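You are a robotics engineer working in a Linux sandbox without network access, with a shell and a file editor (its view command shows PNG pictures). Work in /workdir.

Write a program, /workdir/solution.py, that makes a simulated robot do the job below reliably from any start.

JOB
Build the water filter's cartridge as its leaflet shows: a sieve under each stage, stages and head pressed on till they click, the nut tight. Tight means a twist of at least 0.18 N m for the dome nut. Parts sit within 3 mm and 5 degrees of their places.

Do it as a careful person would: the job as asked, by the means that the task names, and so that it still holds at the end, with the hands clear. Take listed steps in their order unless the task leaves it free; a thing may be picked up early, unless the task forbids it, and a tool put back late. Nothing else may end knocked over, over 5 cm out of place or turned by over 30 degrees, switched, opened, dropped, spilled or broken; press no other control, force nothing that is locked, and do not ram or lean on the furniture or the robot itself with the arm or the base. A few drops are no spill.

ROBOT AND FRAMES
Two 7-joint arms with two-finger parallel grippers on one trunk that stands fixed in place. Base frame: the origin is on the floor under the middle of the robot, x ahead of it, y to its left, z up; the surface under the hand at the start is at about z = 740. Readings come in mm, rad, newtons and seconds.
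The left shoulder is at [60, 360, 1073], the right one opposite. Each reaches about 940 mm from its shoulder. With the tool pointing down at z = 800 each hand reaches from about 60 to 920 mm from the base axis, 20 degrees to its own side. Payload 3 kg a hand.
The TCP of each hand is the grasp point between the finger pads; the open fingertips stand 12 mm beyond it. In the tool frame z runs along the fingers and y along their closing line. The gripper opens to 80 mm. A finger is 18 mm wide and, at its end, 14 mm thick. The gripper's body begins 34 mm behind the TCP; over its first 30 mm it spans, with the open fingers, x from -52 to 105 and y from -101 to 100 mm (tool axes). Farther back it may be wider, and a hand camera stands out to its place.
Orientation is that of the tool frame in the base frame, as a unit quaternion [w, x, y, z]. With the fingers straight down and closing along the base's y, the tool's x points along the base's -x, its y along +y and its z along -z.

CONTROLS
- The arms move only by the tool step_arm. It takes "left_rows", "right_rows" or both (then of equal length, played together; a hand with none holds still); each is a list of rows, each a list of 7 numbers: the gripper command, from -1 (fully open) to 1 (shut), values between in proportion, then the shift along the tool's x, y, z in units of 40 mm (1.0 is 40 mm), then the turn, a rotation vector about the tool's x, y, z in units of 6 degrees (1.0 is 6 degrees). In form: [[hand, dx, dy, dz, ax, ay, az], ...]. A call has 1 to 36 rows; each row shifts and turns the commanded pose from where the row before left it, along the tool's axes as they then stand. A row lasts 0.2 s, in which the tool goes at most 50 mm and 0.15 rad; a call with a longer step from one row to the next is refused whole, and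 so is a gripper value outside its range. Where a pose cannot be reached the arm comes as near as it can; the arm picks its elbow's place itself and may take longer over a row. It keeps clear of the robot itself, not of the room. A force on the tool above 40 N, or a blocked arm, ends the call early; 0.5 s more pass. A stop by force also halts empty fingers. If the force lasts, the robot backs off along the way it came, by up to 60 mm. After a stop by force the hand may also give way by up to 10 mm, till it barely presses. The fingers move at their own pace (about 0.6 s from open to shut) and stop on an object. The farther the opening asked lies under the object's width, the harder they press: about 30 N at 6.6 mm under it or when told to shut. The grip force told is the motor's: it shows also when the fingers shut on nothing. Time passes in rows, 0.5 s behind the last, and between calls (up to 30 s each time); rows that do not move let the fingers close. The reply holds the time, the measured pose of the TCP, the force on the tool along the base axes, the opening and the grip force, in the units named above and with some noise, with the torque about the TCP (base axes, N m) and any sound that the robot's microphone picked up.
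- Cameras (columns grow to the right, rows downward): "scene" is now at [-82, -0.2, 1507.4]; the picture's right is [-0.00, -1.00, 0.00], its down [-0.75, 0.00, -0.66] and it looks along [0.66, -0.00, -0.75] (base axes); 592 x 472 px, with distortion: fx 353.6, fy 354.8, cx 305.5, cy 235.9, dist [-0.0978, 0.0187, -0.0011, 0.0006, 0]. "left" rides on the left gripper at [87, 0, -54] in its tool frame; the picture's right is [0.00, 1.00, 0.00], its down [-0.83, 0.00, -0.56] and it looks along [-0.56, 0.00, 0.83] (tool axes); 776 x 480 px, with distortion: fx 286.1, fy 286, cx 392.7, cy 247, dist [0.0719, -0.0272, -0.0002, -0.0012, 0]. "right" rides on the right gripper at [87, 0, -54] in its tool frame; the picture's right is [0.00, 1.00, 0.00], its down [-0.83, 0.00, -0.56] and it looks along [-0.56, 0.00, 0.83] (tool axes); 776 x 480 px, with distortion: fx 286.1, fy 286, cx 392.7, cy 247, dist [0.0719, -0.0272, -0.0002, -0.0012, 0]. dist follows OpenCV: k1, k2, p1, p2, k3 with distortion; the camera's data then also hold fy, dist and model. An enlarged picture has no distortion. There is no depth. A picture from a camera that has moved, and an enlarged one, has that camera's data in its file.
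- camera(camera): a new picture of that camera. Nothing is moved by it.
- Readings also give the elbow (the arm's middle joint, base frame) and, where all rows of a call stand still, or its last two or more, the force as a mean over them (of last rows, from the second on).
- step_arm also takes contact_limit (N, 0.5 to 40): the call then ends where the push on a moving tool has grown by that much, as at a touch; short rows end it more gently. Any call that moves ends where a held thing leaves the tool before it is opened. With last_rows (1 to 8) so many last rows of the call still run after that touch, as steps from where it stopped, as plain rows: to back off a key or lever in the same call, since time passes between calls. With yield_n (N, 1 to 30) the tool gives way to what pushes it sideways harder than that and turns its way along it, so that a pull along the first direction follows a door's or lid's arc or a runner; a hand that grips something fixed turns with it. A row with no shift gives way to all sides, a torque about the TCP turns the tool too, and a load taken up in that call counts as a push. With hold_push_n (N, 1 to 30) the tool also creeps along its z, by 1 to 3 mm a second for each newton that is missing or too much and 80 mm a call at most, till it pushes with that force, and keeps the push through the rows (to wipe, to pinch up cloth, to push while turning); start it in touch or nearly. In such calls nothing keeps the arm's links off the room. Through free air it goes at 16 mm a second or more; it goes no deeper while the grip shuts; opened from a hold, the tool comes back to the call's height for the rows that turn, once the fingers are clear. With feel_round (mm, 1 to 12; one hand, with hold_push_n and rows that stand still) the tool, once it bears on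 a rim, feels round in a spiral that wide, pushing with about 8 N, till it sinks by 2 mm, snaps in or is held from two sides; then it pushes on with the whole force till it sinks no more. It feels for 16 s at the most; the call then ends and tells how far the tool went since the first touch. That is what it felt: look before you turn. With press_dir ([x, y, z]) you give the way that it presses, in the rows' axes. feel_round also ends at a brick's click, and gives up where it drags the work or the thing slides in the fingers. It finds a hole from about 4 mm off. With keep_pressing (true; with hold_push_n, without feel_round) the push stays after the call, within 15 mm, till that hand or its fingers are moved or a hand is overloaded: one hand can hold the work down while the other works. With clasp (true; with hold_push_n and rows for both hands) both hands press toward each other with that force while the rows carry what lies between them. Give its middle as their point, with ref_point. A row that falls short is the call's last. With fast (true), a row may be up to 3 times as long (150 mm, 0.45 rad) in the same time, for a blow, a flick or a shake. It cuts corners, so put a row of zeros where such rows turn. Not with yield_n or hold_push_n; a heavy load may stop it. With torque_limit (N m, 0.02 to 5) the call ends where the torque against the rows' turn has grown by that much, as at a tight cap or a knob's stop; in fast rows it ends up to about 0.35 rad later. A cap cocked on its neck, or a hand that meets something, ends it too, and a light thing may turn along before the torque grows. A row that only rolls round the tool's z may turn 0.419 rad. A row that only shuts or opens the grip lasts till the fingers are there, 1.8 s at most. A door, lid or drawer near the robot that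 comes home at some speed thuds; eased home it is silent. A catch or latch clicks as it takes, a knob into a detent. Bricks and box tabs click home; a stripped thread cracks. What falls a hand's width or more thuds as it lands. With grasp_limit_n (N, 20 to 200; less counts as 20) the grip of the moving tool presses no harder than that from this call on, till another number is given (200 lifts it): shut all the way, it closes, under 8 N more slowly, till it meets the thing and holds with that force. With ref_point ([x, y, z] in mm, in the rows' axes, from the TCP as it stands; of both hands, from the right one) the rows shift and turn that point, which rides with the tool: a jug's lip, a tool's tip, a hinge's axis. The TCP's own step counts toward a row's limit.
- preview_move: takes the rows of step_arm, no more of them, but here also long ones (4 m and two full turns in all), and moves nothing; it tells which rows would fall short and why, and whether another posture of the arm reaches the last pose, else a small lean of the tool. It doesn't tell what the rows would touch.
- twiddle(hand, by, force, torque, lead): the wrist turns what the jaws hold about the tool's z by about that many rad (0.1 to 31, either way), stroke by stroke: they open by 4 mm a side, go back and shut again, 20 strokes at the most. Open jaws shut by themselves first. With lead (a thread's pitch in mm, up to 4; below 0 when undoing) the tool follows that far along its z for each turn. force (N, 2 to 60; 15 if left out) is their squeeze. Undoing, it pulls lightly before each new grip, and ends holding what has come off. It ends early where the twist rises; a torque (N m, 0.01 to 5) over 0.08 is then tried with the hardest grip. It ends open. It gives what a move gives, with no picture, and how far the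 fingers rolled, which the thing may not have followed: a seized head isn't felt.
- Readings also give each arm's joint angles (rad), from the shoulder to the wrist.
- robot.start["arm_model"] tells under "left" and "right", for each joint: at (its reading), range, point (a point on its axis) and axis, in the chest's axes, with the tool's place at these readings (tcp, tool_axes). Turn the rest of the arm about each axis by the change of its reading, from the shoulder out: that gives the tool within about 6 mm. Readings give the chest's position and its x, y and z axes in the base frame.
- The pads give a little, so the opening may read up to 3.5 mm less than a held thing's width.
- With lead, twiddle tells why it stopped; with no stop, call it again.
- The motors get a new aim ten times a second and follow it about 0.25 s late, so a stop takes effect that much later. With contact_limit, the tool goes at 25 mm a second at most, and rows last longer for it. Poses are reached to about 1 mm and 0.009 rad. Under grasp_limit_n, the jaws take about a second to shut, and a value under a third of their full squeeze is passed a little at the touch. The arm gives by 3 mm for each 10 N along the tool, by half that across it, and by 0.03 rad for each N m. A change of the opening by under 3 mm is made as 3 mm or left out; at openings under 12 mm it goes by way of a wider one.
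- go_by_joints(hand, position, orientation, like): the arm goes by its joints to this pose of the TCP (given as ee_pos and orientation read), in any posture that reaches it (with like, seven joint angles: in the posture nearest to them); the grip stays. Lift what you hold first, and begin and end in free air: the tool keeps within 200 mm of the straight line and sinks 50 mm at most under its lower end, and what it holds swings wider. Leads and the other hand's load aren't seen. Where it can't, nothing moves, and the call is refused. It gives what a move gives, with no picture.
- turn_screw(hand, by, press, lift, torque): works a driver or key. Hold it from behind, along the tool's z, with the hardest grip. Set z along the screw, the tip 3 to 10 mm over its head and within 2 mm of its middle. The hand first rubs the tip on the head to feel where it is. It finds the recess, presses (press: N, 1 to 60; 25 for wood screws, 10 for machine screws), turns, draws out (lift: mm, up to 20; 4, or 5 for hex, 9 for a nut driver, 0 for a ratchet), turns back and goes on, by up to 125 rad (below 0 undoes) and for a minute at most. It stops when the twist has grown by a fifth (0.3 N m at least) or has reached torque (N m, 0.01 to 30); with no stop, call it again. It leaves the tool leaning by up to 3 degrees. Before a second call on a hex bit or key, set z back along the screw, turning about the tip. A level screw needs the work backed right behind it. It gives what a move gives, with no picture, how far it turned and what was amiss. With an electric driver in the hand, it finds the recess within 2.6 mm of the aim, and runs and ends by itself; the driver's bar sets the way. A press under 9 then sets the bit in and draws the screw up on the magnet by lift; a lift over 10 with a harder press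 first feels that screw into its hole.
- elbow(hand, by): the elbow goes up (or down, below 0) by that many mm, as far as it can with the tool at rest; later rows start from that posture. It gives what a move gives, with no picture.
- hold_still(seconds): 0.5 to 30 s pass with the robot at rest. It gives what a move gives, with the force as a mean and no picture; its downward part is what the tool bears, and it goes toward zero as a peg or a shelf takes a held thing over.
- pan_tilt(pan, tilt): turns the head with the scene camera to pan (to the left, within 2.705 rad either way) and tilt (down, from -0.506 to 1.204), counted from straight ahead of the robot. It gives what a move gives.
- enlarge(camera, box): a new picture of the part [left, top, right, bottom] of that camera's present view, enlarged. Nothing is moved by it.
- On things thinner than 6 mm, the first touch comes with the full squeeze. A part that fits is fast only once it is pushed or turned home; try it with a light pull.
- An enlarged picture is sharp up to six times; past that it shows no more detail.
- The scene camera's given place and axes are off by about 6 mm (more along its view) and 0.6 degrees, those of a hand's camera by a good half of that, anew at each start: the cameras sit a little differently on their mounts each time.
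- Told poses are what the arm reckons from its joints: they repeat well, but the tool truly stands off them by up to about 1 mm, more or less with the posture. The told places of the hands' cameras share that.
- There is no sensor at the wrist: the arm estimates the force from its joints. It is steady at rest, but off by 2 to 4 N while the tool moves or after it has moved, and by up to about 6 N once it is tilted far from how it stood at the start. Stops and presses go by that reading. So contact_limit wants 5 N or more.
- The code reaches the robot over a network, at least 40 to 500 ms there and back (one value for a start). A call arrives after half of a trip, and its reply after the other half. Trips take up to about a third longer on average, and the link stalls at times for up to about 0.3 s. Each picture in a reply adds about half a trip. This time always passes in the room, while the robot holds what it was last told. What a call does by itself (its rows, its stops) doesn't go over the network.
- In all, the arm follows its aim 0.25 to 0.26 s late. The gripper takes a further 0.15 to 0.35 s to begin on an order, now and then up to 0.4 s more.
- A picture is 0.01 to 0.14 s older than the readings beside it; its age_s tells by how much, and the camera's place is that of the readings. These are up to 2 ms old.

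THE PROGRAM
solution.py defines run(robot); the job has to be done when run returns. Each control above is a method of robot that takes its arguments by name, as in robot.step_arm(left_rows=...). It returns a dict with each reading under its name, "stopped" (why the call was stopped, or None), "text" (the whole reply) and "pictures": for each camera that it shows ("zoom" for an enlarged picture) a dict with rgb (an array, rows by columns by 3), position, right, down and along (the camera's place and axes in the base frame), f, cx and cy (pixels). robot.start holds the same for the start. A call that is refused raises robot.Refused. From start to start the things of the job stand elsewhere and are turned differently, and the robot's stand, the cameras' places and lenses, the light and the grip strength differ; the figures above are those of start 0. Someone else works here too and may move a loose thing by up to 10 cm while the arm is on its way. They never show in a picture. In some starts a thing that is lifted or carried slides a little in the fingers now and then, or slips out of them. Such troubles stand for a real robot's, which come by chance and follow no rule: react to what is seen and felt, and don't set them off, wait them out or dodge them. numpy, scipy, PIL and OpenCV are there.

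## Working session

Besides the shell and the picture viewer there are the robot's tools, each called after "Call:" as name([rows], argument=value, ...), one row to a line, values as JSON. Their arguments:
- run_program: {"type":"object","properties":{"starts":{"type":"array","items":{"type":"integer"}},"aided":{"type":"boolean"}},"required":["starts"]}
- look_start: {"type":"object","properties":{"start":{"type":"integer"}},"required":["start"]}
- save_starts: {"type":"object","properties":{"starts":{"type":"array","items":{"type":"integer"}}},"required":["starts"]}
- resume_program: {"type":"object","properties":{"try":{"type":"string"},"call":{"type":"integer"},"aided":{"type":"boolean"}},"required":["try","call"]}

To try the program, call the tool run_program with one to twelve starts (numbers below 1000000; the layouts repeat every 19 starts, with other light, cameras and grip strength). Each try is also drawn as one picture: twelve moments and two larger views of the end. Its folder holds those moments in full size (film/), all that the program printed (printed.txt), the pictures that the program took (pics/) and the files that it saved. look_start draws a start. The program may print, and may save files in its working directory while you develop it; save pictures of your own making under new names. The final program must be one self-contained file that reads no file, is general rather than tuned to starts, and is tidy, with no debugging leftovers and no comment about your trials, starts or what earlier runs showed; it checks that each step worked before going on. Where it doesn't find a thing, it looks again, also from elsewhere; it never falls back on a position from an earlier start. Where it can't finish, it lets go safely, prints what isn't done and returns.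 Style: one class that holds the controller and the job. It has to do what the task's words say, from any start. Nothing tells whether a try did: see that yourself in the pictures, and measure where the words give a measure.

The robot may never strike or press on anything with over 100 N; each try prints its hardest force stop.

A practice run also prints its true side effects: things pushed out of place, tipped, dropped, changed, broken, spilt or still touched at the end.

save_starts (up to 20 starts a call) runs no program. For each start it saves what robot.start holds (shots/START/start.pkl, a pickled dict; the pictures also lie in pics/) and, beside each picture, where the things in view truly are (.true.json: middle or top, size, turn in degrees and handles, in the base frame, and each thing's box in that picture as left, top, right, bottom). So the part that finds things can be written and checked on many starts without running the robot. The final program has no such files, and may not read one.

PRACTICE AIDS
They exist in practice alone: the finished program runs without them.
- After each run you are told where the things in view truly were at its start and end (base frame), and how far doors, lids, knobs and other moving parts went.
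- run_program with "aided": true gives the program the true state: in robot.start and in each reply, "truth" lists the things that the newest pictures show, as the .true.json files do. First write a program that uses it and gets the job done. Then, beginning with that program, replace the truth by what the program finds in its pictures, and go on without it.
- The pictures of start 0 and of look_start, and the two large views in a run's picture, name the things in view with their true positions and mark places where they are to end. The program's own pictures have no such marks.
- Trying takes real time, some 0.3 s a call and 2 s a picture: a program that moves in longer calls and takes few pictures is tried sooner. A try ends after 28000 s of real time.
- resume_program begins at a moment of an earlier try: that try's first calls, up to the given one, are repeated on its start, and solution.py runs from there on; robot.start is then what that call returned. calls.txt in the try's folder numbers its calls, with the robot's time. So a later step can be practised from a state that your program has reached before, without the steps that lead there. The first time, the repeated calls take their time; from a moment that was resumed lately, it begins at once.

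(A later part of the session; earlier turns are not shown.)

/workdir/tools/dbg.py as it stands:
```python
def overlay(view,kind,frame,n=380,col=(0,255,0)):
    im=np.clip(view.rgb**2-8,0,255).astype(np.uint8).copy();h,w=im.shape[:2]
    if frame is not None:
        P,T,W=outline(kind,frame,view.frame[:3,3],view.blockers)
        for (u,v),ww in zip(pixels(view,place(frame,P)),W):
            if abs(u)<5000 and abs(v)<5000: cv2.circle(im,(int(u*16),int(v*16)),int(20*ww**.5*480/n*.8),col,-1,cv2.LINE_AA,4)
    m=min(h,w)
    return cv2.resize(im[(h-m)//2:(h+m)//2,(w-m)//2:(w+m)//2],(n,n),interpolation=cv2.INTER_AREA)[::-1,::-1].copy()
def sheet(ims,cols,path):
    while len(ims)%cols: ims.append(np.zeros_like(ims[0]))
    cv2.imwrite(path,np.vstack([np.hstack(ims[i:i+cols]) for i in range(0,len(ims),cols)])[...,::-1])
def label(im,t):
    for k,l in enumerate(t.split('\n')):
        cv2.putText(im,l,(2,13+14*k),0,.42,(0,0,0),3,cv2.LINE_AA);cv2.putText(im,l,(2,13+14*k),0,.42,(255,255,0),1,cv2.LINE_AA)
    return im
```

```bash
                poses = [start] + path([start] + way, 30, .2)
                track = follow(arm, self.joints(hand), poses)
                if not track or not self.works(hand, stops, opening, track[-1], **how):
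                    continue
                room = self.room(hand, poses, opening, track, load=load, spare=spare)
                if room.min() >= min(0, room[0] - .5, room[-1] - .5):
                    self.opening[hand] = self.opening[hand] if load else opening
                    self.glide(hand, *way, stride=30 if load else 45)
                    return stops
        raise RuntimeError(f"there is no clear way for the {hand} arm")

    def park(self, hand):
        rest = self.rest[hand]
        if np.linalg.norm(step_between(self.tool(hand), rest.tool)[:3]) > 5:
            self.travel(hand, [[rest.tool]])
        if abs(self.joints(hand) - rest.joints).max() > .15:
            self.call("go_by_joints", hand=hand, position=rest.tool[:3, 3].tolist(), orientation=[0, 0, 1, 0],
                      like=rest.joints.tolist())
            self.aim[hand] = self.tool(hand)

    # ------------------------------------------------------------ looking

    def look(self, hand, point=None, reach=0, without=()):
        """A picture of all that the hand's camera sees, or of what lies within reach of a point."""
        camera = self.cameras[hand]
        camera.frame = self.tool(hand) @ camera.at @ self.mount[hand]
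        middle, half = camera.size / 2, camera.size / 2
        if point is not None:
            rim = pixels(camera, point + surface(int(reach)))
            half = half * np.clip(np.max(np.ptp(rim, axis=0) / camera.size), 1 / 6, 1)
            middle = np.clip((rim.min(0) + rim.max(0)) / 2, half, camera.size - half)
        box = np.r_[middle - half, middle + half].round().astype(int).tolist()
        view = as_view(self.call("enlarge", camera=hand, box=box)["pictures"]["zoom"], self.mount[hand])
        view.hand, view.blockers = hand, self.hand_solids(hand)[:6]
        cover(view, view.blockers + self.leaflets + self.things(without))
        return view

    def lookouts(self):
        """Pairs of pictures of the whole table, from one place after another."""
        middle = self.tower[0].frame[1, 3] if self.tower else -30
        for x, y, lean in ((600, 240, 20), (690, 170, 20), (480, 330, 15), (640, 400, 5)):
            for hand, arm in self.arms.items():
                spots = [np.array([x - back, middle + arm.side * (y + back), 1150]) for back in range(0, 150, 20)]
                self.travel(hand, ([pose(spot, turn(Y, lean) @ DOWN)] for spot in spots), 80)
            views = [self.look(hand, without=self.loose) for hand in HANDS]
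            for view in views:
                cover(view, self.arm_solids(OTHER[view.hand]) + self.hand_solids(view.hand)[:7])
            yield views

    def map_table(self, views):
        self.table = find_table(views)
        self.board = find_board(views, self.table)
        self.leaflets = [find_leaflet(views, self.board, side) for side in (1, -1)]
        for view in views:
            cover(view, self.leaflets)

    def missing(self):
        kinds = ["cage"] + ORDER
        for part in self.tower + self.loose:
            kinds.remove(part.kind)
        return kinds

    def hunt(self, views, colour, size, kinds):
        """Enlarges one patch of a colour after another, till the missing parts of these kinds are found."""
        misses = 0
        while misses < 5 and (wanted := [kind for kind in kinds if kind in self.missing()]):
            amount, point, wide = strongest_spot(views, self.table, colour, size)
            if amount < .04:
                return
            view = self.look(wide.hand, point, max(shape(kind).reach for kind in wanted) + 25)
            finds = [part for part in (recognise(view, kind, point, self.floor) for kind in wanted) if part.mark > .42]
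            if finds:
                part = max(finds, key=lambda find: find.score)
                (self.tower if part.kind == "cage" else self.loose).append(part)
                for view in views:
                    cover(view, [(part.kind, part.frame)], 3)
            else:
                misses += 1
                cover(wide, [(int(size + 14), pose(point))])

    def survey(self, needed):
        """Finds the parts that are not where they were, from further places till the needed ones are there."""
        for views in self.lookouts():
            self.loose = [part for part in self.loose
                          if max(likeness(view, part.kind, part.frame) for view in views) > .45]
            for view in views:
                cover(view, self.things(), 3)
            self.hunt(views, "purple", 15, [*STAGES, "head"])
            self.hunt(views, "blue", 9, ["seal"])
            self.hunt(views, "white", 12, ["dome", "sieve"])
            self.hunt(views, "white", 7, ["nut"])
            if all(needed.count(kind) <= sum(part.kind == kind for part in self.loose) for kind in needed):
                break
        for hand in HANDS:
            self.park(hand)

    def find_cage(self):
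        """Finds the cage, the board and the leaflets. Gives the pictures of the cage from afar."""
        for views in self.lookouts():
            self.map_table(views)
            self.hunt(views, "purple", 35, ["cage"])
            if self.tower:
                return {hand: self.look(hand, place(self.tower[0].frame, 50 * Z), 85, self.tower) for hand in HANDS}
        raise RuntimeError("the cage is not in sight")

    def calibrate(self, hand, far_view):
        """Learns how the hand's camera really sits, from pictures of the cage in all parts of its view."""
        top, views = place(self.tower[0].frame, 55 * Z), [far_view]
        bearing = self.bearing(hand, top)
        for heading, seen_at in ((-70, (20, -80, 135)), (0, (0, 0, 105)), (70, (20, 80, 135))):
            rotations = [turn(Z, bearing) @ turn(Y, lean) @ turn(Z, heading) @ DOWN for lean in (0, -15, -30, -45)]
            self.travel(hand, ([pose(top, rotation) @ pose(np.negative(seen_at))] for rotation in rotations), 80)
            views.append(self.look(hand, top, 78, self.tower))
        self.mount[hand], self.tower[0].frame, share = fit_mount(views, pose(top * (1, 1, 0) + BOARD * Z))
        if share < .55:
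            raise RuntimeError(f"the {hand} camera could not be calibrated")
        self.park(hand)

    def inspect(self, hand, part):
        """Measures a loose part from close by, or forgets it if it is no longer there."""
        middle = place(part.frame, shape(part.kind).middle)
        view = self.look(hand, middle, shape(part.kind).reach + 14, [part])
        found = recognise(view, part.kind, middle, self.floor, 14, [part.frame])
        if found.mark < .42:
            self.loose.remove(part)
            raise RuntimeError(f"the {part.kind} is not where it was")
        part.frame = levelled(view, found, pose(rotation=swing(found.frame[:3, 2], Z)) @ found.frame)

    def see_load(self, hand):
        """Measures how the part sits in the fingers."""
        part, tool = self.held[hand], self.tool(hand)
        model, expected = shape(part.kind), tool @ part.frame
        view = self.look(hand, place(expected, model.middle), model.reach + 10)
        view.known[:] = 0
        cover(view, view.blockers)
        guesses = [tool @ pose(rotation=turn(Y, pivot)) @ part.frame for pivot in (0, -12, 12, -25, 25, -40, 40)]
        found = seek(view, part.kind, guesses, 12, 4)
        if found.mark < .35:
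            raise RuntimeError(f"the {part.kind} does not show in the hand")
        part.frame = np.linalg.inv(tool) @ levelled(view, found, expected)

    def see_tower(self, hand):
        """Measures where the cartridge stands, by its topmost parts."""
        top = [part for part in self.tower if part.kind not in ("sieve", "seal")][-2:]
        middle = place(top[-1].frame, shape(top[-1].kind).middle + 10 * Z)
        view = self.look(hand, middle, shape(top[-1].kind).reach + 14, self.tower)
        if self.held[hand]:
            view.blockers.append((self.held[hand].kind, self.tool(hand) @ self.held[hand].frame))
        stack = [(part.kind, part.frame) for part in top]
        finds = []
        for start in [0 * X] + [3 * turn(Z, heading) @ X for heading in range(0, 360, 60)]:
            shift, share = fit_stack(view, [(kind, pose(start) @ frame) for kind, frame in stack])
            finds.append((share, start + shift))
        share, shift = max(finds, key=lambda find: find[0])
        if share < .5:
            raise RuntimeError("the cartridge is not where it was")
        for part in self.tower:
            part.frame = pose(shift) @ part.frame

    # ------------------------------------------------------------ choosing a grip

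    def seat(self, kind):
        """The pose in which a part is to end, and how high above it the part begins to go in or on."""
        if kind in ON_STUD:
            head = next(part for part in self.tower if part.kind == "head")
            return pose(head.frame[:3, 3] + ON_STUD[kind] * Z), shape("head").height - ON_STUD[kind]
        below = [part for part in self.tower if part.kind != "sieve"][-1]
        depth = 14.8 if kind == "sieve" else 10.3
        return pose(below.frame[:3, 3] + (shape(below.kind).height - depth) * Z), depth

    def headings(self, hand, point, in_hand):
        """The upright attitudes of a held part, those first that leave the wrist most at ease."""
        closing = heading_of(in_hand[1, :3]) - 90
        return [turn(Z, self.bearing(hand, point) + offset - closing) for offset in sorted(range(-165, 181, 15), key=abs)]

    def fittings(self, hand, kind, in_hand):
        """Ways onto the cartridge: the tool's poses high over the place, at the mouth and at the end."""
        seat, depth = self.seat(kind)
        for rotation in self.headings(hand, seat[:3, 3], in_hand):
            tool = pose(seat[:3, 3], rotation) @ np.linalg.inv(in_hand)
            if kind != "nut":
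                yield [raised(tool, depth + 45), raised(tool, depth), raised(tool, 20 if kind == "seal" else 1)]
            else:
                half_turn = [tool @ pose(rotation=turn(Z, degrees)) for degrees in (-90, 0, 90, 100)]
                yield [raised(half_turn[0], depth + 45)] + [raised(stop, 1) for stop in half_turn]

    def spots(self, part):
        """Free and level places within reach of both hands."""
        x, y = np.mgrid[420:600:30, -240:241:30].reshape(2, -1)
        points = np.stack([x, y + self.tower[0].frame[1, 3] / 2, 0 * x], 1)
        points[:, 2] = self.floor(points)
        rims = points[:, None] + ring(50, 0, 20)[0]
        level = np.ptp(self.floor(rims.reshape(-1, 3)).reshape(len(points), -1), axis=1) == 0
        free = np.minimum(clearance(self.things([part]), points[:, None] + 15 * Z), 110)
        merit = free - .1 * np.linalg.norm(points - part.frame[:3, 3], axis=1)
        return [points[i] for i in np.argsort(-merit) if level[i] and free[i] > 55][:3]

    def set_downs(self, hand, kind, in_hand, opening, spots, tilt):
        """Ways to set a held part down with so much tilt left: the tool's poses over the place, at the
        place, and drawn back."""
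        toward = -np.sign(heading_of(in_hand[[2, 0], 2] * (-1, 1)) or 1)
        model, (points, keep) = shape(kind), hand_points(round(opening))
        for spot in spots:
            for rotation in self.headings(hand, spot, in_hand)[::3]:
                tool = pose(spot, rotation @ in_hand[:3, :3].T @ turn(Y, toward * tilt))
                part_low = place(tool @ in_hand, model.hull)[:, 2].min()
                lift = spot[2] + max(-part_low, np.max(keep + .5 - place(tool, points)[:, 2]))
                if part_low + lift - spot[2] < 8:
                    tool = raised(tool, lift)
                    yield [raised(tool, 40), tool, backed(tool, 45)]

    def plan(self, part, hands=HANDS, tried=()):
        """The hand and the grip for a part: one that takes it onto the cartridge or, failing that, one
        that stands it up within reach of both hands."""
        frame, tower, spots = squared(part.kind, part.frame), self.tower[0].frame[:3, 3], self.spots(part)
        options = []
        for grip in grips_on(part.kind, frame):
            tool = tool_on(frame, grip, self.floor)
            for hand in hands if tool is not None else ():
                shoulder = self.arms[hand].points[0]
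                twist = abs(wrapped(heading_of(grip.y) - 90 - self.bearing(hand, frame[:3, 3])))
                far = sum(np.linalg.norm(point - shoulder) for point in (frame[:3, 3], tower))
                cost = grip.slope / 2 + abs(grip.lean) + twist / 8 + far / 10 + 40 * abs(grip.y[2])
                cost += 60 * sum(hand == old.hand and angle(grip.y, old.grip.y) < 40 for old in tried)
                options.append(Record(hand=hand, grip=grip, tool=tool, cost=cost, in_hand=np.linalg.inv(tool) @ frame))
        options.sort(key=lambda option: option.cost)

        @lru_cache(None)
        def can_pick(i, spare):
            option = options[i]
            stops = [backed(option.tool, 60), option.tool]
            return self.works(option.hand, stops, option.grip.opening, touched=[part], spare=spare)

        placeable = {}

        def can_place(option, tilt):
            hand, grip = option.hand, option.grip
            key = hand, grip.width, grip.lean, tilt
            if key not in placeable:
                ways = (self.fittings(hand, part.kind, option.in_hand) if tilt is None else
                        self.set_downs(hand, part.kind, option.in_hand, grip.width + 10, spots, tilt))
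                touched = [part] + self.tower * (tilt is None)
                placeable[key] = any(self.works(hand, way, grip.width + 6, touched=touched) for way in ways)
            return placeable[key]

        for tilts, spares in (([None], (10, 4, 0)), (range(0, 41, 10), (4,)), (range(0, 131, 10), (0, -4))):
            for spare, tilt in ((spare, tilt) for spare in spares for tilt in tilts):
                for i, option in enumerate(options):
                    if (tilt is not None or option.grip.final) and can_pick(i, spare) and can_place(option, tilt):
                        option.tilt, option.spare, option.spots = tilt, spare, spots
                        return option
        raise RuntimeError(f"no hand can take the {part.kind}")

    # ------------------------------------------------------------ handling

    def pick(self, part, tried):
        """Takes a loose part and lifts it. Gives the plan that it was taken by."""
        hands = HANDS
        for _ in range(4):
            plan = self.plan(part, hands, tried)
            hand, grip, planned = plan.hand, plan.grip, squared(part.kind, part.frame)
            how = dict(touched=[part], spare=min(plan.spare, 0))
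            self.park(OTHER[hand])
            self.travel(hand, [[backed(plan.tool, 60), plan.tool]], grip.opening, **how)
            self.inspect(hand, part)
            frame = alike(part.kind, part.frame, planned)
            tool = tool_on(frame, grip, self.floor)
            shift = np.linalg.norm(frame[:3, 3] - planned[:3, 3])
            if (shift < 8 and unlike(part.kind, frame, planned) < 10 and tool is not None
                    and self.works(hand, [backed(tool, 30), tool], grip.opening, self.joints(hand), **how)):
                break
        else:
            raise RuntimeError(f"the {part.kind} does not lie still")
        tried.append(plan)
        self.glide(hand, backed(tool, 35))
        self.settle(hand, tool, stride=5, contact_limit=9)
        self.grip(hand, grip.width - 3 if part.kind == "seal" else 0)
        if not grip.width - 5 < self.width(hand) < grip.width + 3:
            raise RuntimeError(f"the fingers did not close on the {part.kind}")
        self.loose.remove(part)
        in_hand = np.linalg.inv(self.tool(hand)) @ frame
        self.held[hand] = Record(kind=part.kind, frame=in_hand, width=self.width(hand))
        self.glide(hand, raised(self.aim[hand], 8), raised(self.aim[hand], 55), stride=12)
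        return plan

    def set_down(self, hand):
        """Stands the held part on a free place, as upright as the hand allows."""
        part = self.held[hand]
        opening = min(part.width + 14, 80)
        spots = self.spots(Record(frame=self.tool(hand)))
        ways = (way for tilt in range(0, 181, 10)
                for way in self.set_downs(hand, part.kind, part.frame, opening - 4, spots, tilt))
        _, place_at, _ = self.travel(hand, ways, opening - 4)
        self.move(hand, place_at, stride=5, contact_limit=7)
        part.frame = self.tool(hand) @ part.frame
        self.let_go(hand, opening)
        self.glide(hand, backed(self.aim[hand], 60), stride=15)
        part.frame = pose(part.frame[:3, 3], swing(part.frame[:3, 2], Z) @ part.frame[:3, :3])
        self.loose.append(part)
        self.inspect(hand, part)

    def load_pose(self, hand):
        return self.tool(hand) @ self.held[hand].frame

    def sink(self, hand, depth, force, stride=2):
        """Goes straight down by depth mm, or till the push has grown by force."""
        return self.move(hand, raised(self.aim[hand], -depth), stride=stride, contact_limit=force)

    def line_up(self, hand):
        """Brings the held part upright and just over the mouth of its place. Gives the place."""
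        part = self.held[hand]
        self.travel(hand, self.fittings(hand, part.kind, part.frame), touched=self.tower)
        self.see_load(hand)
        if angle(self.load_pose(hand)[:3, 2], Z) > 6:
            self.travel(hand, self.fittings(hand, part.kind, part.frame), touched=self.tower)
            self.see_load(hand)
        if part.kind == "nut":
            self.hold_head(OTHER[hand])
        self.see_tower(hand)
        (seat, depth), now = self.seat(part.kind), self.load_pose(hand)
        goal = pose(seat[:3, 3] + (depth + 2.5) * Z, swing(now[:3, 2], Z) @ now[:3, :3]) @ np.linalg.inv(part.frame)
        self.glide(hand, raised(goal, 12), stride=15)
        self.settle(hand, goal, stride=3, contact_limit=7)
        return seat

    def above(self, hand, seat):
        """How high the held part still is above its place."""
        return self.load_pose(hand)[2, 3] - seat[2, 3]

    def enter(self, hand, force, within):
        """Lowers the held part into or onto its place, till it is within so many mm of it. Gives the place."""
        for _ in range(3):
            seat = self.line_up(hand)
            if self.sink(hand, max(self.above(hand, seat) - within, 0) + 6 * (within < 20), force) is not None:
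                if self.above(hand, seat) < within + 4:
                    return seat
            self.glide(hand, raised(self.aim[hand], self.seat(self.held[hand].kind)[1] + 20 - self.above(hand, seat)), stride=10)
        raise RuntimeError(f"the {self.held[hand].kind} does not go in")

    def check_seated(self, hand, kind, seat):
        """Looks whether the part that was let go of sits in its place, and adds it to the cartridge."""
        model = shape(kind)
        view = self.look(hand, place(seat, model.middle), model.reach + 12, self.tower)
        view.blockers += [(part.kind, part.frame) for part in self.tower[-1:]]
        found = seek(view, kind, [seat, seat], 6, 1)
        frame = levelled(view, found, seat)
        miss = frame[:3, 3] - seat[:3, 3]
        if found.mark < .3 or np.hypot(*miss[:2]) > 2.8 or abs(miss[2]) > 2.8 or angle(frame[:3, 2], Z) > 4.5:
            raise RuntimeError(f"the {kind} does not sit in its place")
        self.tower.append(Record(kind=kind, frame=seat))

    def lay_in(self, hand):
        """Lays a sieve into the top socket, or the dome over the stud."""
        part = self.held[hand]
        seat = self.enter(hand, 7, 0)
        self.let_go(hand, 18 if part.kind == "sieve" else 78)
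        self.glide(hand, raised(self.aim[hand], 55), stride=12)
        self.check_seated(hand, part.kind, seat)

    def press_on(self, hand):
        """Presses a stage or the head into the top socket till it clicks."""
        part, clicks = self.held[hand], self.clicks
        seat = self.enter(hand, 9, 2)
        for force in (26, 32, 36):
            if self.clicks == clicks:
                start = self.aim[hand]
                self.sink(hand, 30, force, 1.5)
                self.move(hand, start, stride=4)
        if self.clicks == clicks:
            raise RuntimeError(f"the {part.kind} did not click")
        self.tower.append(Record(kind=part.kind, frame=seat))
        self.let_go(hand, min(part.width + 24, 80))
        self.glide(hand, raised(self.aim[hand], 60), stride=15)

    def slip_on_seal(self, hand):
        """Pushes the seal part way down the stud, and the rest of the way with the fingertips."""
        seat = self.enter(hand, 14, 50)
        self.grip(hand, 0)
        self.sink(hand, self.above(hand, seat) - 22, 22, 3)
        self.let_go(hand, 60)
        self.glide(hand, raised(self.aim[hand], 70), stride=15)
        corner, bearing = pose([-7, 0, -10]), self.bearing(hand, seat[:3, 3])
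        pushes = (pose(seat[:3, 3] + 7 * Z, turn(Z, bearing + offset) @ turn(Y, -50) @ DOWN) @ corner
                  for offset in sorted(range(-120, 121, 20), key=abs))
        start, _ = self.travel(hand, ([raised(push, 70), raised(push, 3)] for push in pushes), 18, touched=self.tower)
        self.settle(hand, start)
        self.sink(hand, 85, 20, 3)
        self.glide(hand, raised(self.aim[hand], 35), stride=10)
        try:
            self.check_seated(hand, "seal", seat)
        finally:
            self.glide(hand, start)

    def hold_head(self, hand):
        """Takes the head's cap from the side, so that it cannot turn with the nut."""
        if self.opening[hand] == 0:
            return
        cap = next(part for part in self.tower if part.kind == "head").frame[:3, 3] + 17 * Z
        bearing = self.bearing(hand, cap)
        holds = (pose(cap, turn(Z, bearing + self.arms[hand].side * offset) @ turn(Y, lean) @ DOWN)
                 for lean in (-88, -75) for offset in (-30, -45, -15, -60, 0, -75, 15, 30))
        _, hold = self.travel(hand, ([backed(hold, 75), hold] for hold in holds), 80, touched=self.tower)
        self.see_tower(hand)
        hold[:3, 3] = next(part for part in self.tower if part.kind == "head").frame[:3, 3] + 17 * Z
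        self.glide(hand, backed(hold, 50))
        self.settle(hand, hold, stride=5, contact_limit=9)
        self.grip(hand, 0)
        if not 52 < self.width(hand) < 61:
            raise RuntimeError("the fingers did not close on the head")

    def twist(self, hand):
        """The torque that the hand puts on the nut, as both arms feel it."""
        return (self.now[hand + "_moment"][2] - self.now[OTHER[hand] + "_moment"][2]) / 2

    def screw_on(self, hand):
        """Runs the nut down the stud by half turns and tightens it."""
        seat = self.line_up(hand)
        self.sink(hand, 5.5, 6, 1)
        first, axis = self.aim[hand], self.load_pose(hand)[:3, 3]
        nut = Record(kind="nut", frame=self.load_pose(hand))
        self.held[hand] = None

        def turned(tool, degrees):
            """The tool after turning the nut by so much."""
            return pose(axis - PITCH * degrees / 360 * Z, turn(Z, -degrees)) @ pose(-axis) @ tool

        done, gently = 0, False
        for _ in range(70):
            step = min(6 if gently else 180, 180 - done)
            stopped = self.move(hand, *(turned(self.aim[hand], a) for a in np.linspace(0, step, step // 15 + 2)[1:]),
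                                bend=.3, torque_limit=.35)
            done = round(wrapped(heading_of(first[:3, 1]) - heading_of(self.tool(hand)[:3, 1]) - 90) + 90)
            twist = self.twist(hand)
            gently = nut.frame[2, 3] - seat[2, 3] < 2.5 and (stopped or gently or twist > .12)
            if twist < TIGHT and done < 177:
                continue
            self.grip(hand, 52)
            tight = twist > TIGHT and twist - self.twist(hand) > .22
            self.see_nut(hand, nut, seat)
            if tight and nut.frame[2, 3] - seat[2, 3] < 1.5:
                self.tower.append(nut)
                return
            axis = nut.frame[:3, 3]
            first = pose(axis + 13.5 * Z, first[:3, :3])
            self.glide(hand, pose(first[:3, 3], self.aim[hand][:3, :3]))
            self.glide(hand, first @ pose(rotation=turn(Z, done / 2)), first, bend=.3)
            self.grip(hand, 0)
            done = 0
        raise RuntimeError("the nut does not get tight")

    def see_nut(self, hand, nut, seat):
        """Measures how far down the stud the nut is."""
        tool = self.tool(hand)
        view = self.look(hand, place(nut.frame, 10 * Z), 32, self.tower)
        foot = np.r_[seat[:2, 3], nut.frame[2, 3]]
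        guesses = [pose(foot, turn(Z, heading_of(tool[:3, 0]) + lag)) for lag in (0, 20, 40, -20)]
        found = seek(view, "nut", guesses, 4, 4)
        nut.frame = pose(foot, found.frame[:3, :3])
        eye, seen = view.frame[:3, 3], levelled(view, found, pose(rotation=swing(found.frame[:3, 2], Z)) @ found.frame)[:3, 3]
        if found.mark < .3 or np.hypot(*(seen - foot)[:2]) > 5:
            raise RuntimeError("the nut is not on the stud")
        nut.frame[2, 3] = eye[2] + (seen[2] - eye[2]) * np.hypot(*(foot - eye)[:2]) / np.hypot(*(seen - eye)[:2])

    # ------------------------------------------------------------ the whole job

    def clear_hands(self):
        """Sets down what the hands still hold, and takes them away from the work."""
        for hand in sorted(HANDS, key=lambda hand: abs(self.tool(hand)[2, 2]), reverse=True):
            part = self.held[hand]
            if part and self.width(hand) > part.width - 6:
                self.move(hand, raised(self.aim[hand], 20), stride=10)
                self.set_down(hand)
            elif np.linalg.norm(step_between(self.tool(hand), self.rest[hand].tool)[:3]) > 5:
                self.let_go(hand, min(self.width(hand) + 20, 80))
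                self.move(hand, backed(self.aim[hand], 60), stride=12)
            self.park(hand)

    def add(self, kind):
        """Puts the next part on the cartridge."""
        tried = []
        for _ in range(10):
            try:
                if not any(part.kind == kind for part in self.loose):
                    self.survey([kind])
                parts = [part for part in self.loose if part.kind == kind]
                if not parts:
                    raise RuntimeError(f"the {kind} is not in sight")
                plan = self.pick(min(parts, key=lambda part: self.room_at_tower(part)), tried)
                if plan.tilt is not None:
                    tried.clear()
                    self.set_down(plan.hand)
                    self.park(plan.hand)
                    continue
                fit_on = {"sieve": self.lay_in, "dome": self.lay_in, "seal": self.slip_on_seal, "nut": self.screw_on}
                fit_on.get(kind, self.press_on)(plan.hand)
                return plan.hand
            except (RuntimeError, self.robot.Refused) as trouble:
                print(f"{kind}: {trouble}")
                self.clear_hands()
        raise RuntimeError(f"the {kind} could not be fitted")

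    def room_at_tower(self, part):
        return np.linalg.norm((part.frame - self.tower[0].frame)[:2, 3])

    def build(self):
        far_views = self.find_cage()
        for hand in HANDS:
            self.park(hand)
        for hand in HANDS:
            self.calibrate(hand, far_views[hand])
        self.map_table(next(self.lookouts()))
        self.survey(ORDER)
        for kind in ORDER:
            hand = self.add(kind)
            if kind != "nut":
                self.park(hand)
        self.clear_hands()


def run(robot):
    CartridgeBuilder(robot).build()
EOF
python3 - <<'EOF'
s=open('/workdir/src/a_shapes.py').read()
s=s.replace("from functools import lru_cache\n","from functools import lru_cache\nfrom itertools import islice\n")
open('/workdir/src/a_shapes.py','w').write(s)
s=open('/workdir/src/e_grips.py').read()
s=s.replace('''ANY_SPIN, ANY_LEAN =''','''ON_STUD = {"seal": 25, "dome": 30, "nut": 75.2}  # heights of their places above the head's foot
PITCH = 1.5
TIGHT = .3  # N m, safely over the 0.18 that is asked
ANY_SPIN, ANY_LEAN =''')
s=s.replace('''def tool_on(''','''def alike(kind, frame, like):
    """The same pose of a part, named so that its axes lie nearest to those of another."""
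    frame = squared(kind, frame)
    if kind == "nut":
        return frame if frame[:3, 0] @ like[:3, 0] > 0 else frame @ pose(rotation=turn(Z, 180))
    return pose(frame[:3, 3], swing(like[:3, 2], frame[:3, 2]) @ like[:3, :3])


def tool_on(''')
open('/workdir/src/e_grips.py','w').write(s)
s=open('/workdir/src/c_find.py').read()
s=s.replace('''CELL = 2.5
''','''def levelled(view, found, expected):
    """A find's pose. Where its axis is about the expected one, it is fitted anew with just that axis."""
    axis, middle = found.frame[:3, 2], pose(shape(found.kind).middle)
    if angle(axis, expected[:3, 2]) > 4:
        return found.frame
    start = pose(place(found.frame, middle[:3, 3]), swing(axis, expected[:3, 2]) @ found.frame[:3, :3])
    return fit(view, found.kind, start @ np.linalg.inv(middle), FINE, upright=True)[0]


CELL = 2.5
''')
open('/workdir/src/c_find.py','w').write(s)
s=open('/workdir/src/b_fit.py').read()
s=s.replace('''def cover(view, solids):
    """Marks the places in the picture that show these known things."""''','''def cover(view, solids, margin=0):
    """Marks the places in the picture that show these known things, and margin pixels round them."""''')
s=s.replace('''            cv2.fillConvexPoly(view.known, cv2.convexHull(pixels(view, points).astype(np.int32)), 1)''','''            rim = cv2.convexHull(pixels(view, points).astype(np.int32))
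            cv2.polylines(cv2.fillConvexPoly(view.known, rim, 1), [rim], True, 1, 2 * margin + 1)''')
open('/workdir/src/b_fit.py','w').write(s)
EOF
cat > dev/wrap.py <<'EOF'


# ======== development wrapper (not part of the final program)
import time as _time, pickle as _pickle, traceback as _tb
np.set_printoptions(precision=1,suppress=True,linewidth=200)
_LOG=open('log.txt','w'); _IMS=[]; _B=[None]; _T0=_time.time(); _N=[0]; _V=[]
def log(*a): print(f'[{_B[0].now["time"] if _B[0] else 0:.0f}s c{_N[0]}]',*a,file=_LOG,flush=True)
def _keep(view,tag,**k):
    _V.append(dict(tag=tag,call=_N[0],jpg=cv2.imencode('.jpg',np.clip(view.rgb**2-8+.5,0,255).astype(np.uint8),[1,93])[1],view={a:b for a,b in vars(view).items() if a not in('rgb','known')},known=cv2.imencode('.png',view.known.astype(np.uint8))[1],**k))
_seek=seek
def seek(view,kind,guesses,slack,tries,*a):
    f=_seek(view,kind,guesses,slack,tries,*a); who=_tb.extract_stack()[-2].name
    if who=='recognise': who=_tb.extract_stack()[-3].name
    log(f'  seek#{len(_IMS)} {who} {kind} mark {f.mark:.2f} score {f.score:.0f} at',f.frame[:3,3],'tilt',round(angle(f.frame[:3,2],Z),1),'vs guess',f.frame[:3,3]-guesses[0][:3,3])
    _IMS.append(label(overlay(view,kind,f.frame,240),f'{len(_IMS)} {who}\n{kind} {f.mark:.2f}')); _keep(view,who,kind=kind,frame=f.frame,guess=guesses[0],n=len(_IMS)-1)
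    return f
_fs=fit_stack; _FS=[]
def fit_stack(view,stack):
    r=_fs(view,stack); _FS.append((r[1],view,[(k,pose(r[0])@f) for k,f in stack])); return r
_fm=fit_mount
def fit_mount(views,cage):
    r=_fm(views,cage); log('mount',r[0][:3,3],np.degrees(step_between(np.eye(4),r[0])[3:]).round(2).tolist(),r[1][:3,3],round(r[2],2))
    for v in views: _IMS.append(label(overlay(v,'cage',r[1],240),f'{len(_IMS)} mount')); _keep(v,'mount',frame=cage)
    return r
def _wrap(name,after=None):
    f=getattr(CartridgeBuilder,name)
    def g(self,*a,**k):
        _B[0]=self; t=_time.process_time()
        if not after: log(name,*[x.kind if hasattr(x,'kind') else x for x in a if isinstance(x,str) or hasattr(x,'kind')])
        try: r=f(self,*a,**k)
        except RuntimeError as e:
            if not getattr(e,'told',0): e.told=1; log('!!',name,e)
            if name=='see_tower': after(self,None,a,k,0)
            raise
        if after: after(self,r,a,k,_time.process_time()-t)
        return r
    setattr(CartridgeBuilder,name,g)
def _call(s,r,a,k,t):
    _N[0]+=1
    if a[0]=='step_arm':
        h='left' if 'left_rows' in k else 'right'
        log('    step',h[0],len(k[h+'_rows']),{x:y for x,y in k.items() if 'rows' not in x} or '',s.tool(h)[:3,3],'F',np.array(r[h+'_ft_force']),'Mz',r['left_moment'][2],r['right_moment'][2],'w',r[h+'_grip_width'],r.get('heard') or '',(r['stopped'] or '')[:110])
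    elif a[0]!='enlarge': log('   ',a[0],r['stopped'])
_wrap('call',_call)
_wrap('plan',lambda s,r,a,k,t: log(' plan',a[0].kind,r.hand,'spin',r.grip.spin,'lean',r.grip.lean,'slope',round(r.grip.slope),'heading',round(heading_of(r.grip.y)-90),'tilt',r.tilt,'spare',r.spare,f'{t:.1f}s'))
_wrap('see_load',lambda s,r,a,k,t: log(' load',s.held[a[0]].frame[:3,3],'axis',s.held[a[0]].frame[:3,2].round(3).tolist()))
def _tower(s,r,a,k,t):
    q,v,st=max(_FS,key=lambda x:x[0]); _FS.clear(); log(f' tower#{len(_IMS)}',st[-1][0],st[-1][1][:3,3],round(q,2))
    _IMS.append(label(overlay(v,*st[-1],240),f'{len(_IMS)} tower {q:.2f}')); _keep(v,'tower',stack=st,n=len(_IMS)-1)
_wrap('see_tower',_tower)
_wrap('see_nut',lambda s,r,a,k,t: log(' nut above seat',round(a[1].frame[2,3]-a[2][2,3],2)))
_wrap('map_table',lambda s,r,a,k,t: log(' board',s.board[0][1],s.board[1][:2,3],round(heading_of(s.board[1][:3,0]),1),[(l[1][:2,3],round(heading_of(l[1][:3,1])-90,1)) for l in s.leaflets]))
for _n in('survey','pick','set_down','lay_in','press_on','slip_on_seal','hold_head','screw_on','clear_hands','calibrate','line_up'): _wrap(_n)
def _add(s,r,a,k,t): log('DONE',a[0]); _STATE[_N[0]]={k:_pickle.dumps(v) for k,v in vars(s).items() if k not in('robot','now')}
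_STATE={}; _wrap('add',_add)
_run=run
def run(robot):
    try: _run(robot)
    except Exception: log(_tb.format_exc()); print(_tb.format_exc()[-700:])
    log('real',round(_time.time()-_T0),'cpu',round(_time.process_time()))
    for i in range(0,len(_IMS),48): sheet(_IMS[i:i+48],8,f'sheet{i//48}.jpg')
    _pickle.dump(_V,open('views.pkl','wb')); _pickle.dump(_STATE,open('state.pkl','wb'))
EOF
cat > mk.sh <<'EOF'
#!/bin/bash
# mk.sh dev | final
cd /workdir
if [ "$1" = final ]; then cat src/*.py > solution.py; else cat src/*.py tools/dbg.py dev/wrap.py "${@:2}" > solution.py; fi
python3 -m py_compile solution.py && wc -l solution.py
EOF
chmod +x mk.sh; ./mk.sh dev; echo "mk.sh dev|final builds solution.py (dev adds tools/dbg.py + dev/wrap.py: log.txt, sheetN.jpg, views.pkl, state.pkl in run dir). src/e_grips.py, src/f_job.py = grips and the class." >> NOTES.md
```

```text
1538 solution.py
```

```bash
cd /workdir && ls && cat mk.sh && wc -l src/*.py dev/*.py tools/*.py && cat src/a_shapes.py
```

```text
__pycache__
dev
mk.sh
pics
runs
shots
solution.py
src
start0
tools
view
#!/bin/bash
# mk.sh dev | final
cd /workdir
if [ "$1" = final ]; then cat src/*.py > solution.py; else cat src/*.py tools/dbg.py dev/wrap.py "${@:2}" > solution.py; fi
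python3 -m py_compile solution.py && wc -l solution.py
   262 src/a_shapes.py
   129 src/b_fit.py
   234 src/c_find.py
    80 src/d_arm.py
    69 src/e_grips.py
   687 src/f_job.py
    14 dev/env.py
    33 dev/t_dim.py
    16 dev/t_rec.py
    62 dev/wrap.py
    71 tools/base.py
    15 tools/dbg.py
     1 tools/err6.py
    10 tools/g1.py
    21 tools/g2.py
    31 tools/g3.py
    63 tools/geo.py
    26 tools/meas.py
    14 tools/mont.py
    16 tools/t1.py
    57 tools/x2.py
    33 tools/x3.py
    64 tools/xp.py
  2008 total
"""Builds the water filter's cartridge on its stone cage, step by step as the leaflet shows.

Lengths are in mm. A pose is a 4 x 4 matrix in the base frame. A part's own frame has
its origin in the middle of its foot and z along its axis, toward its top.
"""
from functools import lru_cache
from itertools import islice
from types import SimpleNamespace as Record

import cv2
import numpy as np
from scipy.ndimage import gaussian_filter1d
from scipy.spatial import ConvexHull
from scipy.spatial.transform import Rotation

X, Y, Z = np.eye(3)
HANDS = ("left", "right")
OTHER = {"left": "right", "right": "left"}
DOWN = np.diag([-1., 1., -1.])
TABLE, BOARD = 740, 752

# The stages from the bottom up (leaflet steps 3, 5, 7 and 9), with the colours of their fillings.
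STAGES = {"clay stage": "red", "sand stage": "yellow", "zeolite stage": "green", "carbon stage": "black"}


def spigot():
    return [(19.5, 10, "purple"), (19.5, 0, "purple"), (23.2, 0, "purple"), (24.5, 1.2, "purple")]


def socket(floor, colour):
    return [(29, floor + 14.4, "purple"), (28.4, floor + 15, "purple"), (26.6, floor + 15, "purple"),
            (25.1, floor + 13.5, "purple"), (25.1, floor, colour), (0, floor, None)]


# Half sections of the parts: radius, height, and the colour of the face that begins there.
SECTIONS = {
    "cage": [(0, 0, None), (61.9, 0, None), (61.9, 44, "purple"), (29, 50, "purple")] + socket(50, "purple"),
    "sieve": [(0, 0, "white"), (23.7, 0, "white"), (23.7, 2, "white"), (6, 2, "white"), (6, 11.5, "white"),
              (5, 12.5, "white"), (0, 12.5, None)],
    "head": [(0, 10, "purple")] + spigot() + [
        (24.5, 10, "purple"), (28.85, 10, "purple"), (28.85, 23.9, "purple"), (27.9, 24.9, "purple"),
        (4.95, 25, "white"), (4.95, 81.7, "white"), (3.9, 83, "white"), (0, 83, None)],
    "seal": [(6.5, 0, "blue"), (20.9, 0, "blue"), (20.9, 4.6, "blue"), (20.5, 5, "blue"), (6.5, 5, "blue"),
             (5.5, 4, "blue"), (5.5, 1, "blue")],
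    "dome": [(8, 0, "white"), (28.2, 0, "white"), (28.9, .9, "white"), (28.95, 24, "white"), (27.3, 32, "white"),
             (23.2, 39.3, "white"), (16, 44, "white"), (5.6, 45.2, None), (5.6, 2, None)],
    "nut": [(5.9, 0, "white"), (9.85, 0, "white"), (9.85, 9.3, "white"), (9.4, 10, "white"), (5.25, 10, None),
            (5.25, .6, "white")],
    **{name: [(0, 10, colour)] + spigot() + [(24.5, 10, colour), (29, 10, colour), (29, 30.5, "purple")]
       + socket(30.5, colour) for name, colour in STAGES.items()},
}
WING = np.array([(9.5, 2.7), (18.15, 4.8), (20.85, 11.5), (19.1, 20.5), (13.1, 20.5), (7.4, 10)])
WING_HALF = 2.13


# ---------------------------------------------------------------- poses

def unit(v):
    return v / np.maximum(np.linalg.norm(v, axis=-1, keepdims=True), 1e-9)


def turn(axis, degrees):
    return cv2.Rodrigues(np.radians(degrees) * np.asarray(axis, float))[0]


def pose(point=(0, 0, 0), rotation=None):
    result = np.eye(4)
    result[:3, 3] = point
    if rotation is not None:
        result[:3, :3] = rotation
    return result


def place(frame, points):
    return np.asarray(points, float) @ frame[:3, :3].T + frame[:3, 3]


def local(frame, points):
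    return (np.asarray(points, float) - frame[:3, 3]) @ frame[:3, :3]


def nudged(frame, step):
    """The frame after a small shift and turn, both along its own axes."""
    return frame @ pose(step[:3], cv2.Rodrigues(np.array(step[3:], float))[0])


def raised(frame, height):
    return pose(height * Z) @ frame


def backed(frame, length):
    return frame @ pose(-length * Z)


def step_between(a, b):
    """The shift and the rotation vector, along a's axes, that lead from pose a to pose b."""
    return np.r_[local(a, b[:3, 3]), cv2.Rodrigues(a[:3, :3].T @ b[:3, :3])[0][:, 0]]


def path(stops, stride, bend):
    """Poses along the straight lines from stop to stop, at most stride mm and bend rad apart."""
    poses = []
    for a, b in zip(stops, stops[1:]):
        step = step_between(a, b)
        count = int(max(np.linalg.norm(step[:3]) / stride, np.linalg.norm(step[3:]) / bend)) + 1
        poses += [nudged(a, step * (i + 1) / count) for i in range(count)]
    return poses


def angle(a, b):
    return float(np.degrees(np.arccos(np.clip(unit(a) @ unit(b), -1, 1))))


def swing(a, b):
    """The shortest rotation that takes direction a to direction b."""
    axis = np.cross(a, b)
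    return turn(unit(axis) if np.linalg.norm(axis) > 1e-6 else X, angle(a, b))


# ---------------------------------------------------------------- shapes

def distance_map(polygon):
    """Signed distance to a flat polygon, on a grid of 0.2 mm that begins at (0, -10)."""
    mask = np.zeros((550, 400), np.uint8)
    corners = np.array([(-5 if r == 0 else r, z + 10) for r, z in polygon]) * 5
    cv2.fillPoly(mask, [np.round(corners * 16).astype(np.int32)], 1, shift=4)
    return (cv2.distanceTransform(1 - mask, cv2.DIST_L2, 5) - cv2.distanceTransform(mask, cv2.DIST_L2, 5)) / 5


def look_up(grid, r, z):
    r_in, z_in = np.minimum(r, 79), np.clip(z, -10, 99)
    inside = grid[(z_in * 5 + 50.5).astype(int), (r_in * 5 + .5).astype(int)]
    return inside + np.hypot(r - r_in, z - z_in)


def ring(r, z, spacing):
    """Points round a circle, and the outward direction at each."""
    count = max(int(2 * np.pi * r / spacing), 14)
    a = (np.arange(count) + .3) * 2 * np.pi / count
    out = np.stack([np.cos(a), np.sin(a), 0 * a], 1)
    return r * out + z * Z, out


def between(a, b, spacing):
    count = max(int(np.linalg.norm(b - a) / spacing + .5), 1)
    return a + np.outer((np.arange(count) + .5) / count, b - a)


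@lru_cache(None)
def shape(kind):
    """A part's model: its creases (point, tangent, the normals on both sides, how well it
    shows), coloured points on its skin, its side faces, and its distance maps."""
    corners = np.array([c[:2] for c in SECTIONS[kind]], float)
    colours = [c[2] for c in SECTIONS[kind]]
    ends = np.roll(corners, -1, 0)
    normals = unit(ends - corners)[:, ::-1] * (1, -1)
    spacing = 1.5 if kind == "nut" else 2.5
    grain = {"nut": .7, "cage": 2}.get(kind, 1.2)
    creases, skin, skin_colours = [], [], []

    def add_crease(points, tangent, before, after, shows):
        creases.append(np.hstack([points] + [np.broadcast_to(v, points.shape) for v in (tangent, before, after)]
                                 + [np.full((len(points), 1), shows)]))

    def add_skin(points, colour):
        skin.append(points)
        skin_colours.extend([colour] * len(points))

    for i, (r, z) in enumerate(corners):
        if r > 0 and (colours[i] or colours[i - 1]):
            points, out = ring(r, z, spacing)
            before, after = (n[0] * out + n[1] * Z for n in (normals[i - 1], normals[i]))
            bend = angle(before[0], after[0])
            shows = 1 if colours[i] != colours[i - 1] else .5 if bend > 60 else .25 if bend > 40 else 0
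            add_crease(points, np.cross(Z, out), before, after, shows)
        if r + ends[i, 0] > 0:
            for r_skin, z_skin in between(corners[i], ends[i], grain):
                add_skin(ring(r_skin, z_skin, grain)[0], colours[i])
    if kind == "nut":
        block = np.mgrid[-22:22:grain, -WING_HALF:WING_HALF:7j, 0:22:grain].reshape(3, -1).T
        add_skin(block[look_up(distance_map(WING), abs(block[:, 0]), block[:, 2]) < 0], "white")
        for side in (1, -1):
            outline = np.insert(WING, 1, 0, 1) * (side, 1, 1)
            rims = side * np.cross(unit(np.diff(outline, axis=0)), Y)
            for i, rim in enumerate(rims):
                a, b = outline[i:i + 2]
                for face in (Y, -Y):
                    add_crease(between(a, b, spacing) + WING_HALF * face, unit(b - a), rim, face, .5)
                if i:
                    add_crease(between(a - WING_HALF * Y, a + WING_HALF * Y, spacing), Y, rims[i - 1], rim, .25)
    skin = np.vstack(skin)
    creases = np.vstack(creases)
    sides = [(a, b, n) for a, b, n, colour in zip(corners, ends, normals, colours) if colour and n[0] > .3]
    names, middle = list(dict.fromkeys(skin_colours)), creases[:, 2].max() / 2 * Z
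    hull = skin[ConvexHull(skin).vertices]
    return Record(creases=creases, sides=sides, spacing=spacing, cell=1.5 * grain,
                  skin=skin, colours=names, skin_colours=np.array([names.index(c) for c in skin_colours]),
                  body=distance_map(corners), wing=distance_map(WING) if kind == "nut" else None,
                  height=2 * middle[2], middle=middle, radius=np.linalg.norm(creases[:, :2], axis=1).max(),
                  reach=np.linalg.norm(skin - middle, axis=1).max(), hull=hull[::len(hull) // 150 + 1])


def distance(kind, points):
    """Signed distance to a solid in its own frame: a part (its name), a ball (its radius) or a box
    (its two corners)."""
    if isinstance(kind, int):
        return np.linalg.norm(points, axis=-1) - kind
    if isinstance(kind, tuple):
        low, high = np.asarray(kind, float)
        gap = np.maximum(low - points, points - high)
        return np.linalg.norm(np.maximum(gap, 0), axis=-1) + np.minimum(gap.max(-1), 0)
    model, (x, y, z) = shape(kind), np.moveaxis(points, -1, 0)
    result = look_up(model.body, np.hypot(x, y), z)
    if model.wing is not None:
        result = np.minimum(result, np.maximum(look_up(model.wing, abs(x), z), abs(y) - WING_HALF))
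    return result


def surface(kind, spacing=20):
    """Points on the outside of a solid, in its own frame."""
    if isinstance(kind, str):
        return shape(kind).hull
    if isinstance(kind, int):
        return kind * unit(surface(((-30, -30, -30), (30, 30, 30))))
    lines = [np.linspace(low, high, int((high - low) / spacing) + 2) for low, high in zip(*kind)]
    points = np.stack(np.meshgrid(*lines), -1).reshape(-1, 3)
    return points[distance(kind, points) > -.01]


RAY = np.r_[.8:6:.8, 6:90:1.8]


def in_sight(kind, frame, points, eye, blockers):
    """Which of the part's points (own frame) the eye sees past the part itself and the blockers."""
    rays = points[:, None] + RAY[:, None] * unit(local(frame, eye) - points)[:, None]
    seen = distance(kind, rays).min(1) > -.45
    for solid, at in blockers:
        rays_there = place(np.linalg.inv(at) @ frame, rays[seen, 2::2])
        seen[seen] = distance(solid, rays_there).min(1, initial=9) > .3
    return seen


def outline(kind, frame, eye, blockers=(), thin=1):
    """The edges of a part that show from the eye: points, tangents (own frame) and weights."""
    model, e = shape(kind), local(frame, eye)
    points, tangents, before, after, shows = np.split(model.creases[::thin], (3, 6, 9, 12), 1)
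    front = [np.sum(n * (e - points), 1) > 0 for n in (before, after)]
    weights = np.where(front[0] != front[1], 1, shows[:, 0] * front[0])
    points, tangents, weights = [points], [tangents], [weights]
    for a, b, (n_r, n_z) in model.sides:
        cosine = (n_r * a[0] + n_z * (a[1] - e[2])) / (n_r * np.hypot(*e[:2]) + 1e-9)
        if abs(cosine) < 1 and np.linalg.norm(b - a) > 2:
            for bearing in np.arctan2(e[1], e[0]) + np.arccos(cosine) * np.array([1, -1]):
                plane = np.array([[np.cos(bearing), np.sin(bearing), 0], Z])
                line = between(a, b, model.spacing * thin) @ plane
                points.append(line)
                tangents.append(np.tile(unit(b - a) @ plane, (len(line), 1)))
                weights.append(np.ones(len(line)))
    points, tangents, weights = map(np.concatenate, (points, tangents, weights))
    keep = weights > 0
    keep[keep] = in_sight(kind, frame, points[keep], eye, blockers)
    return points[keep], tangents[keep], weights[keep]
```

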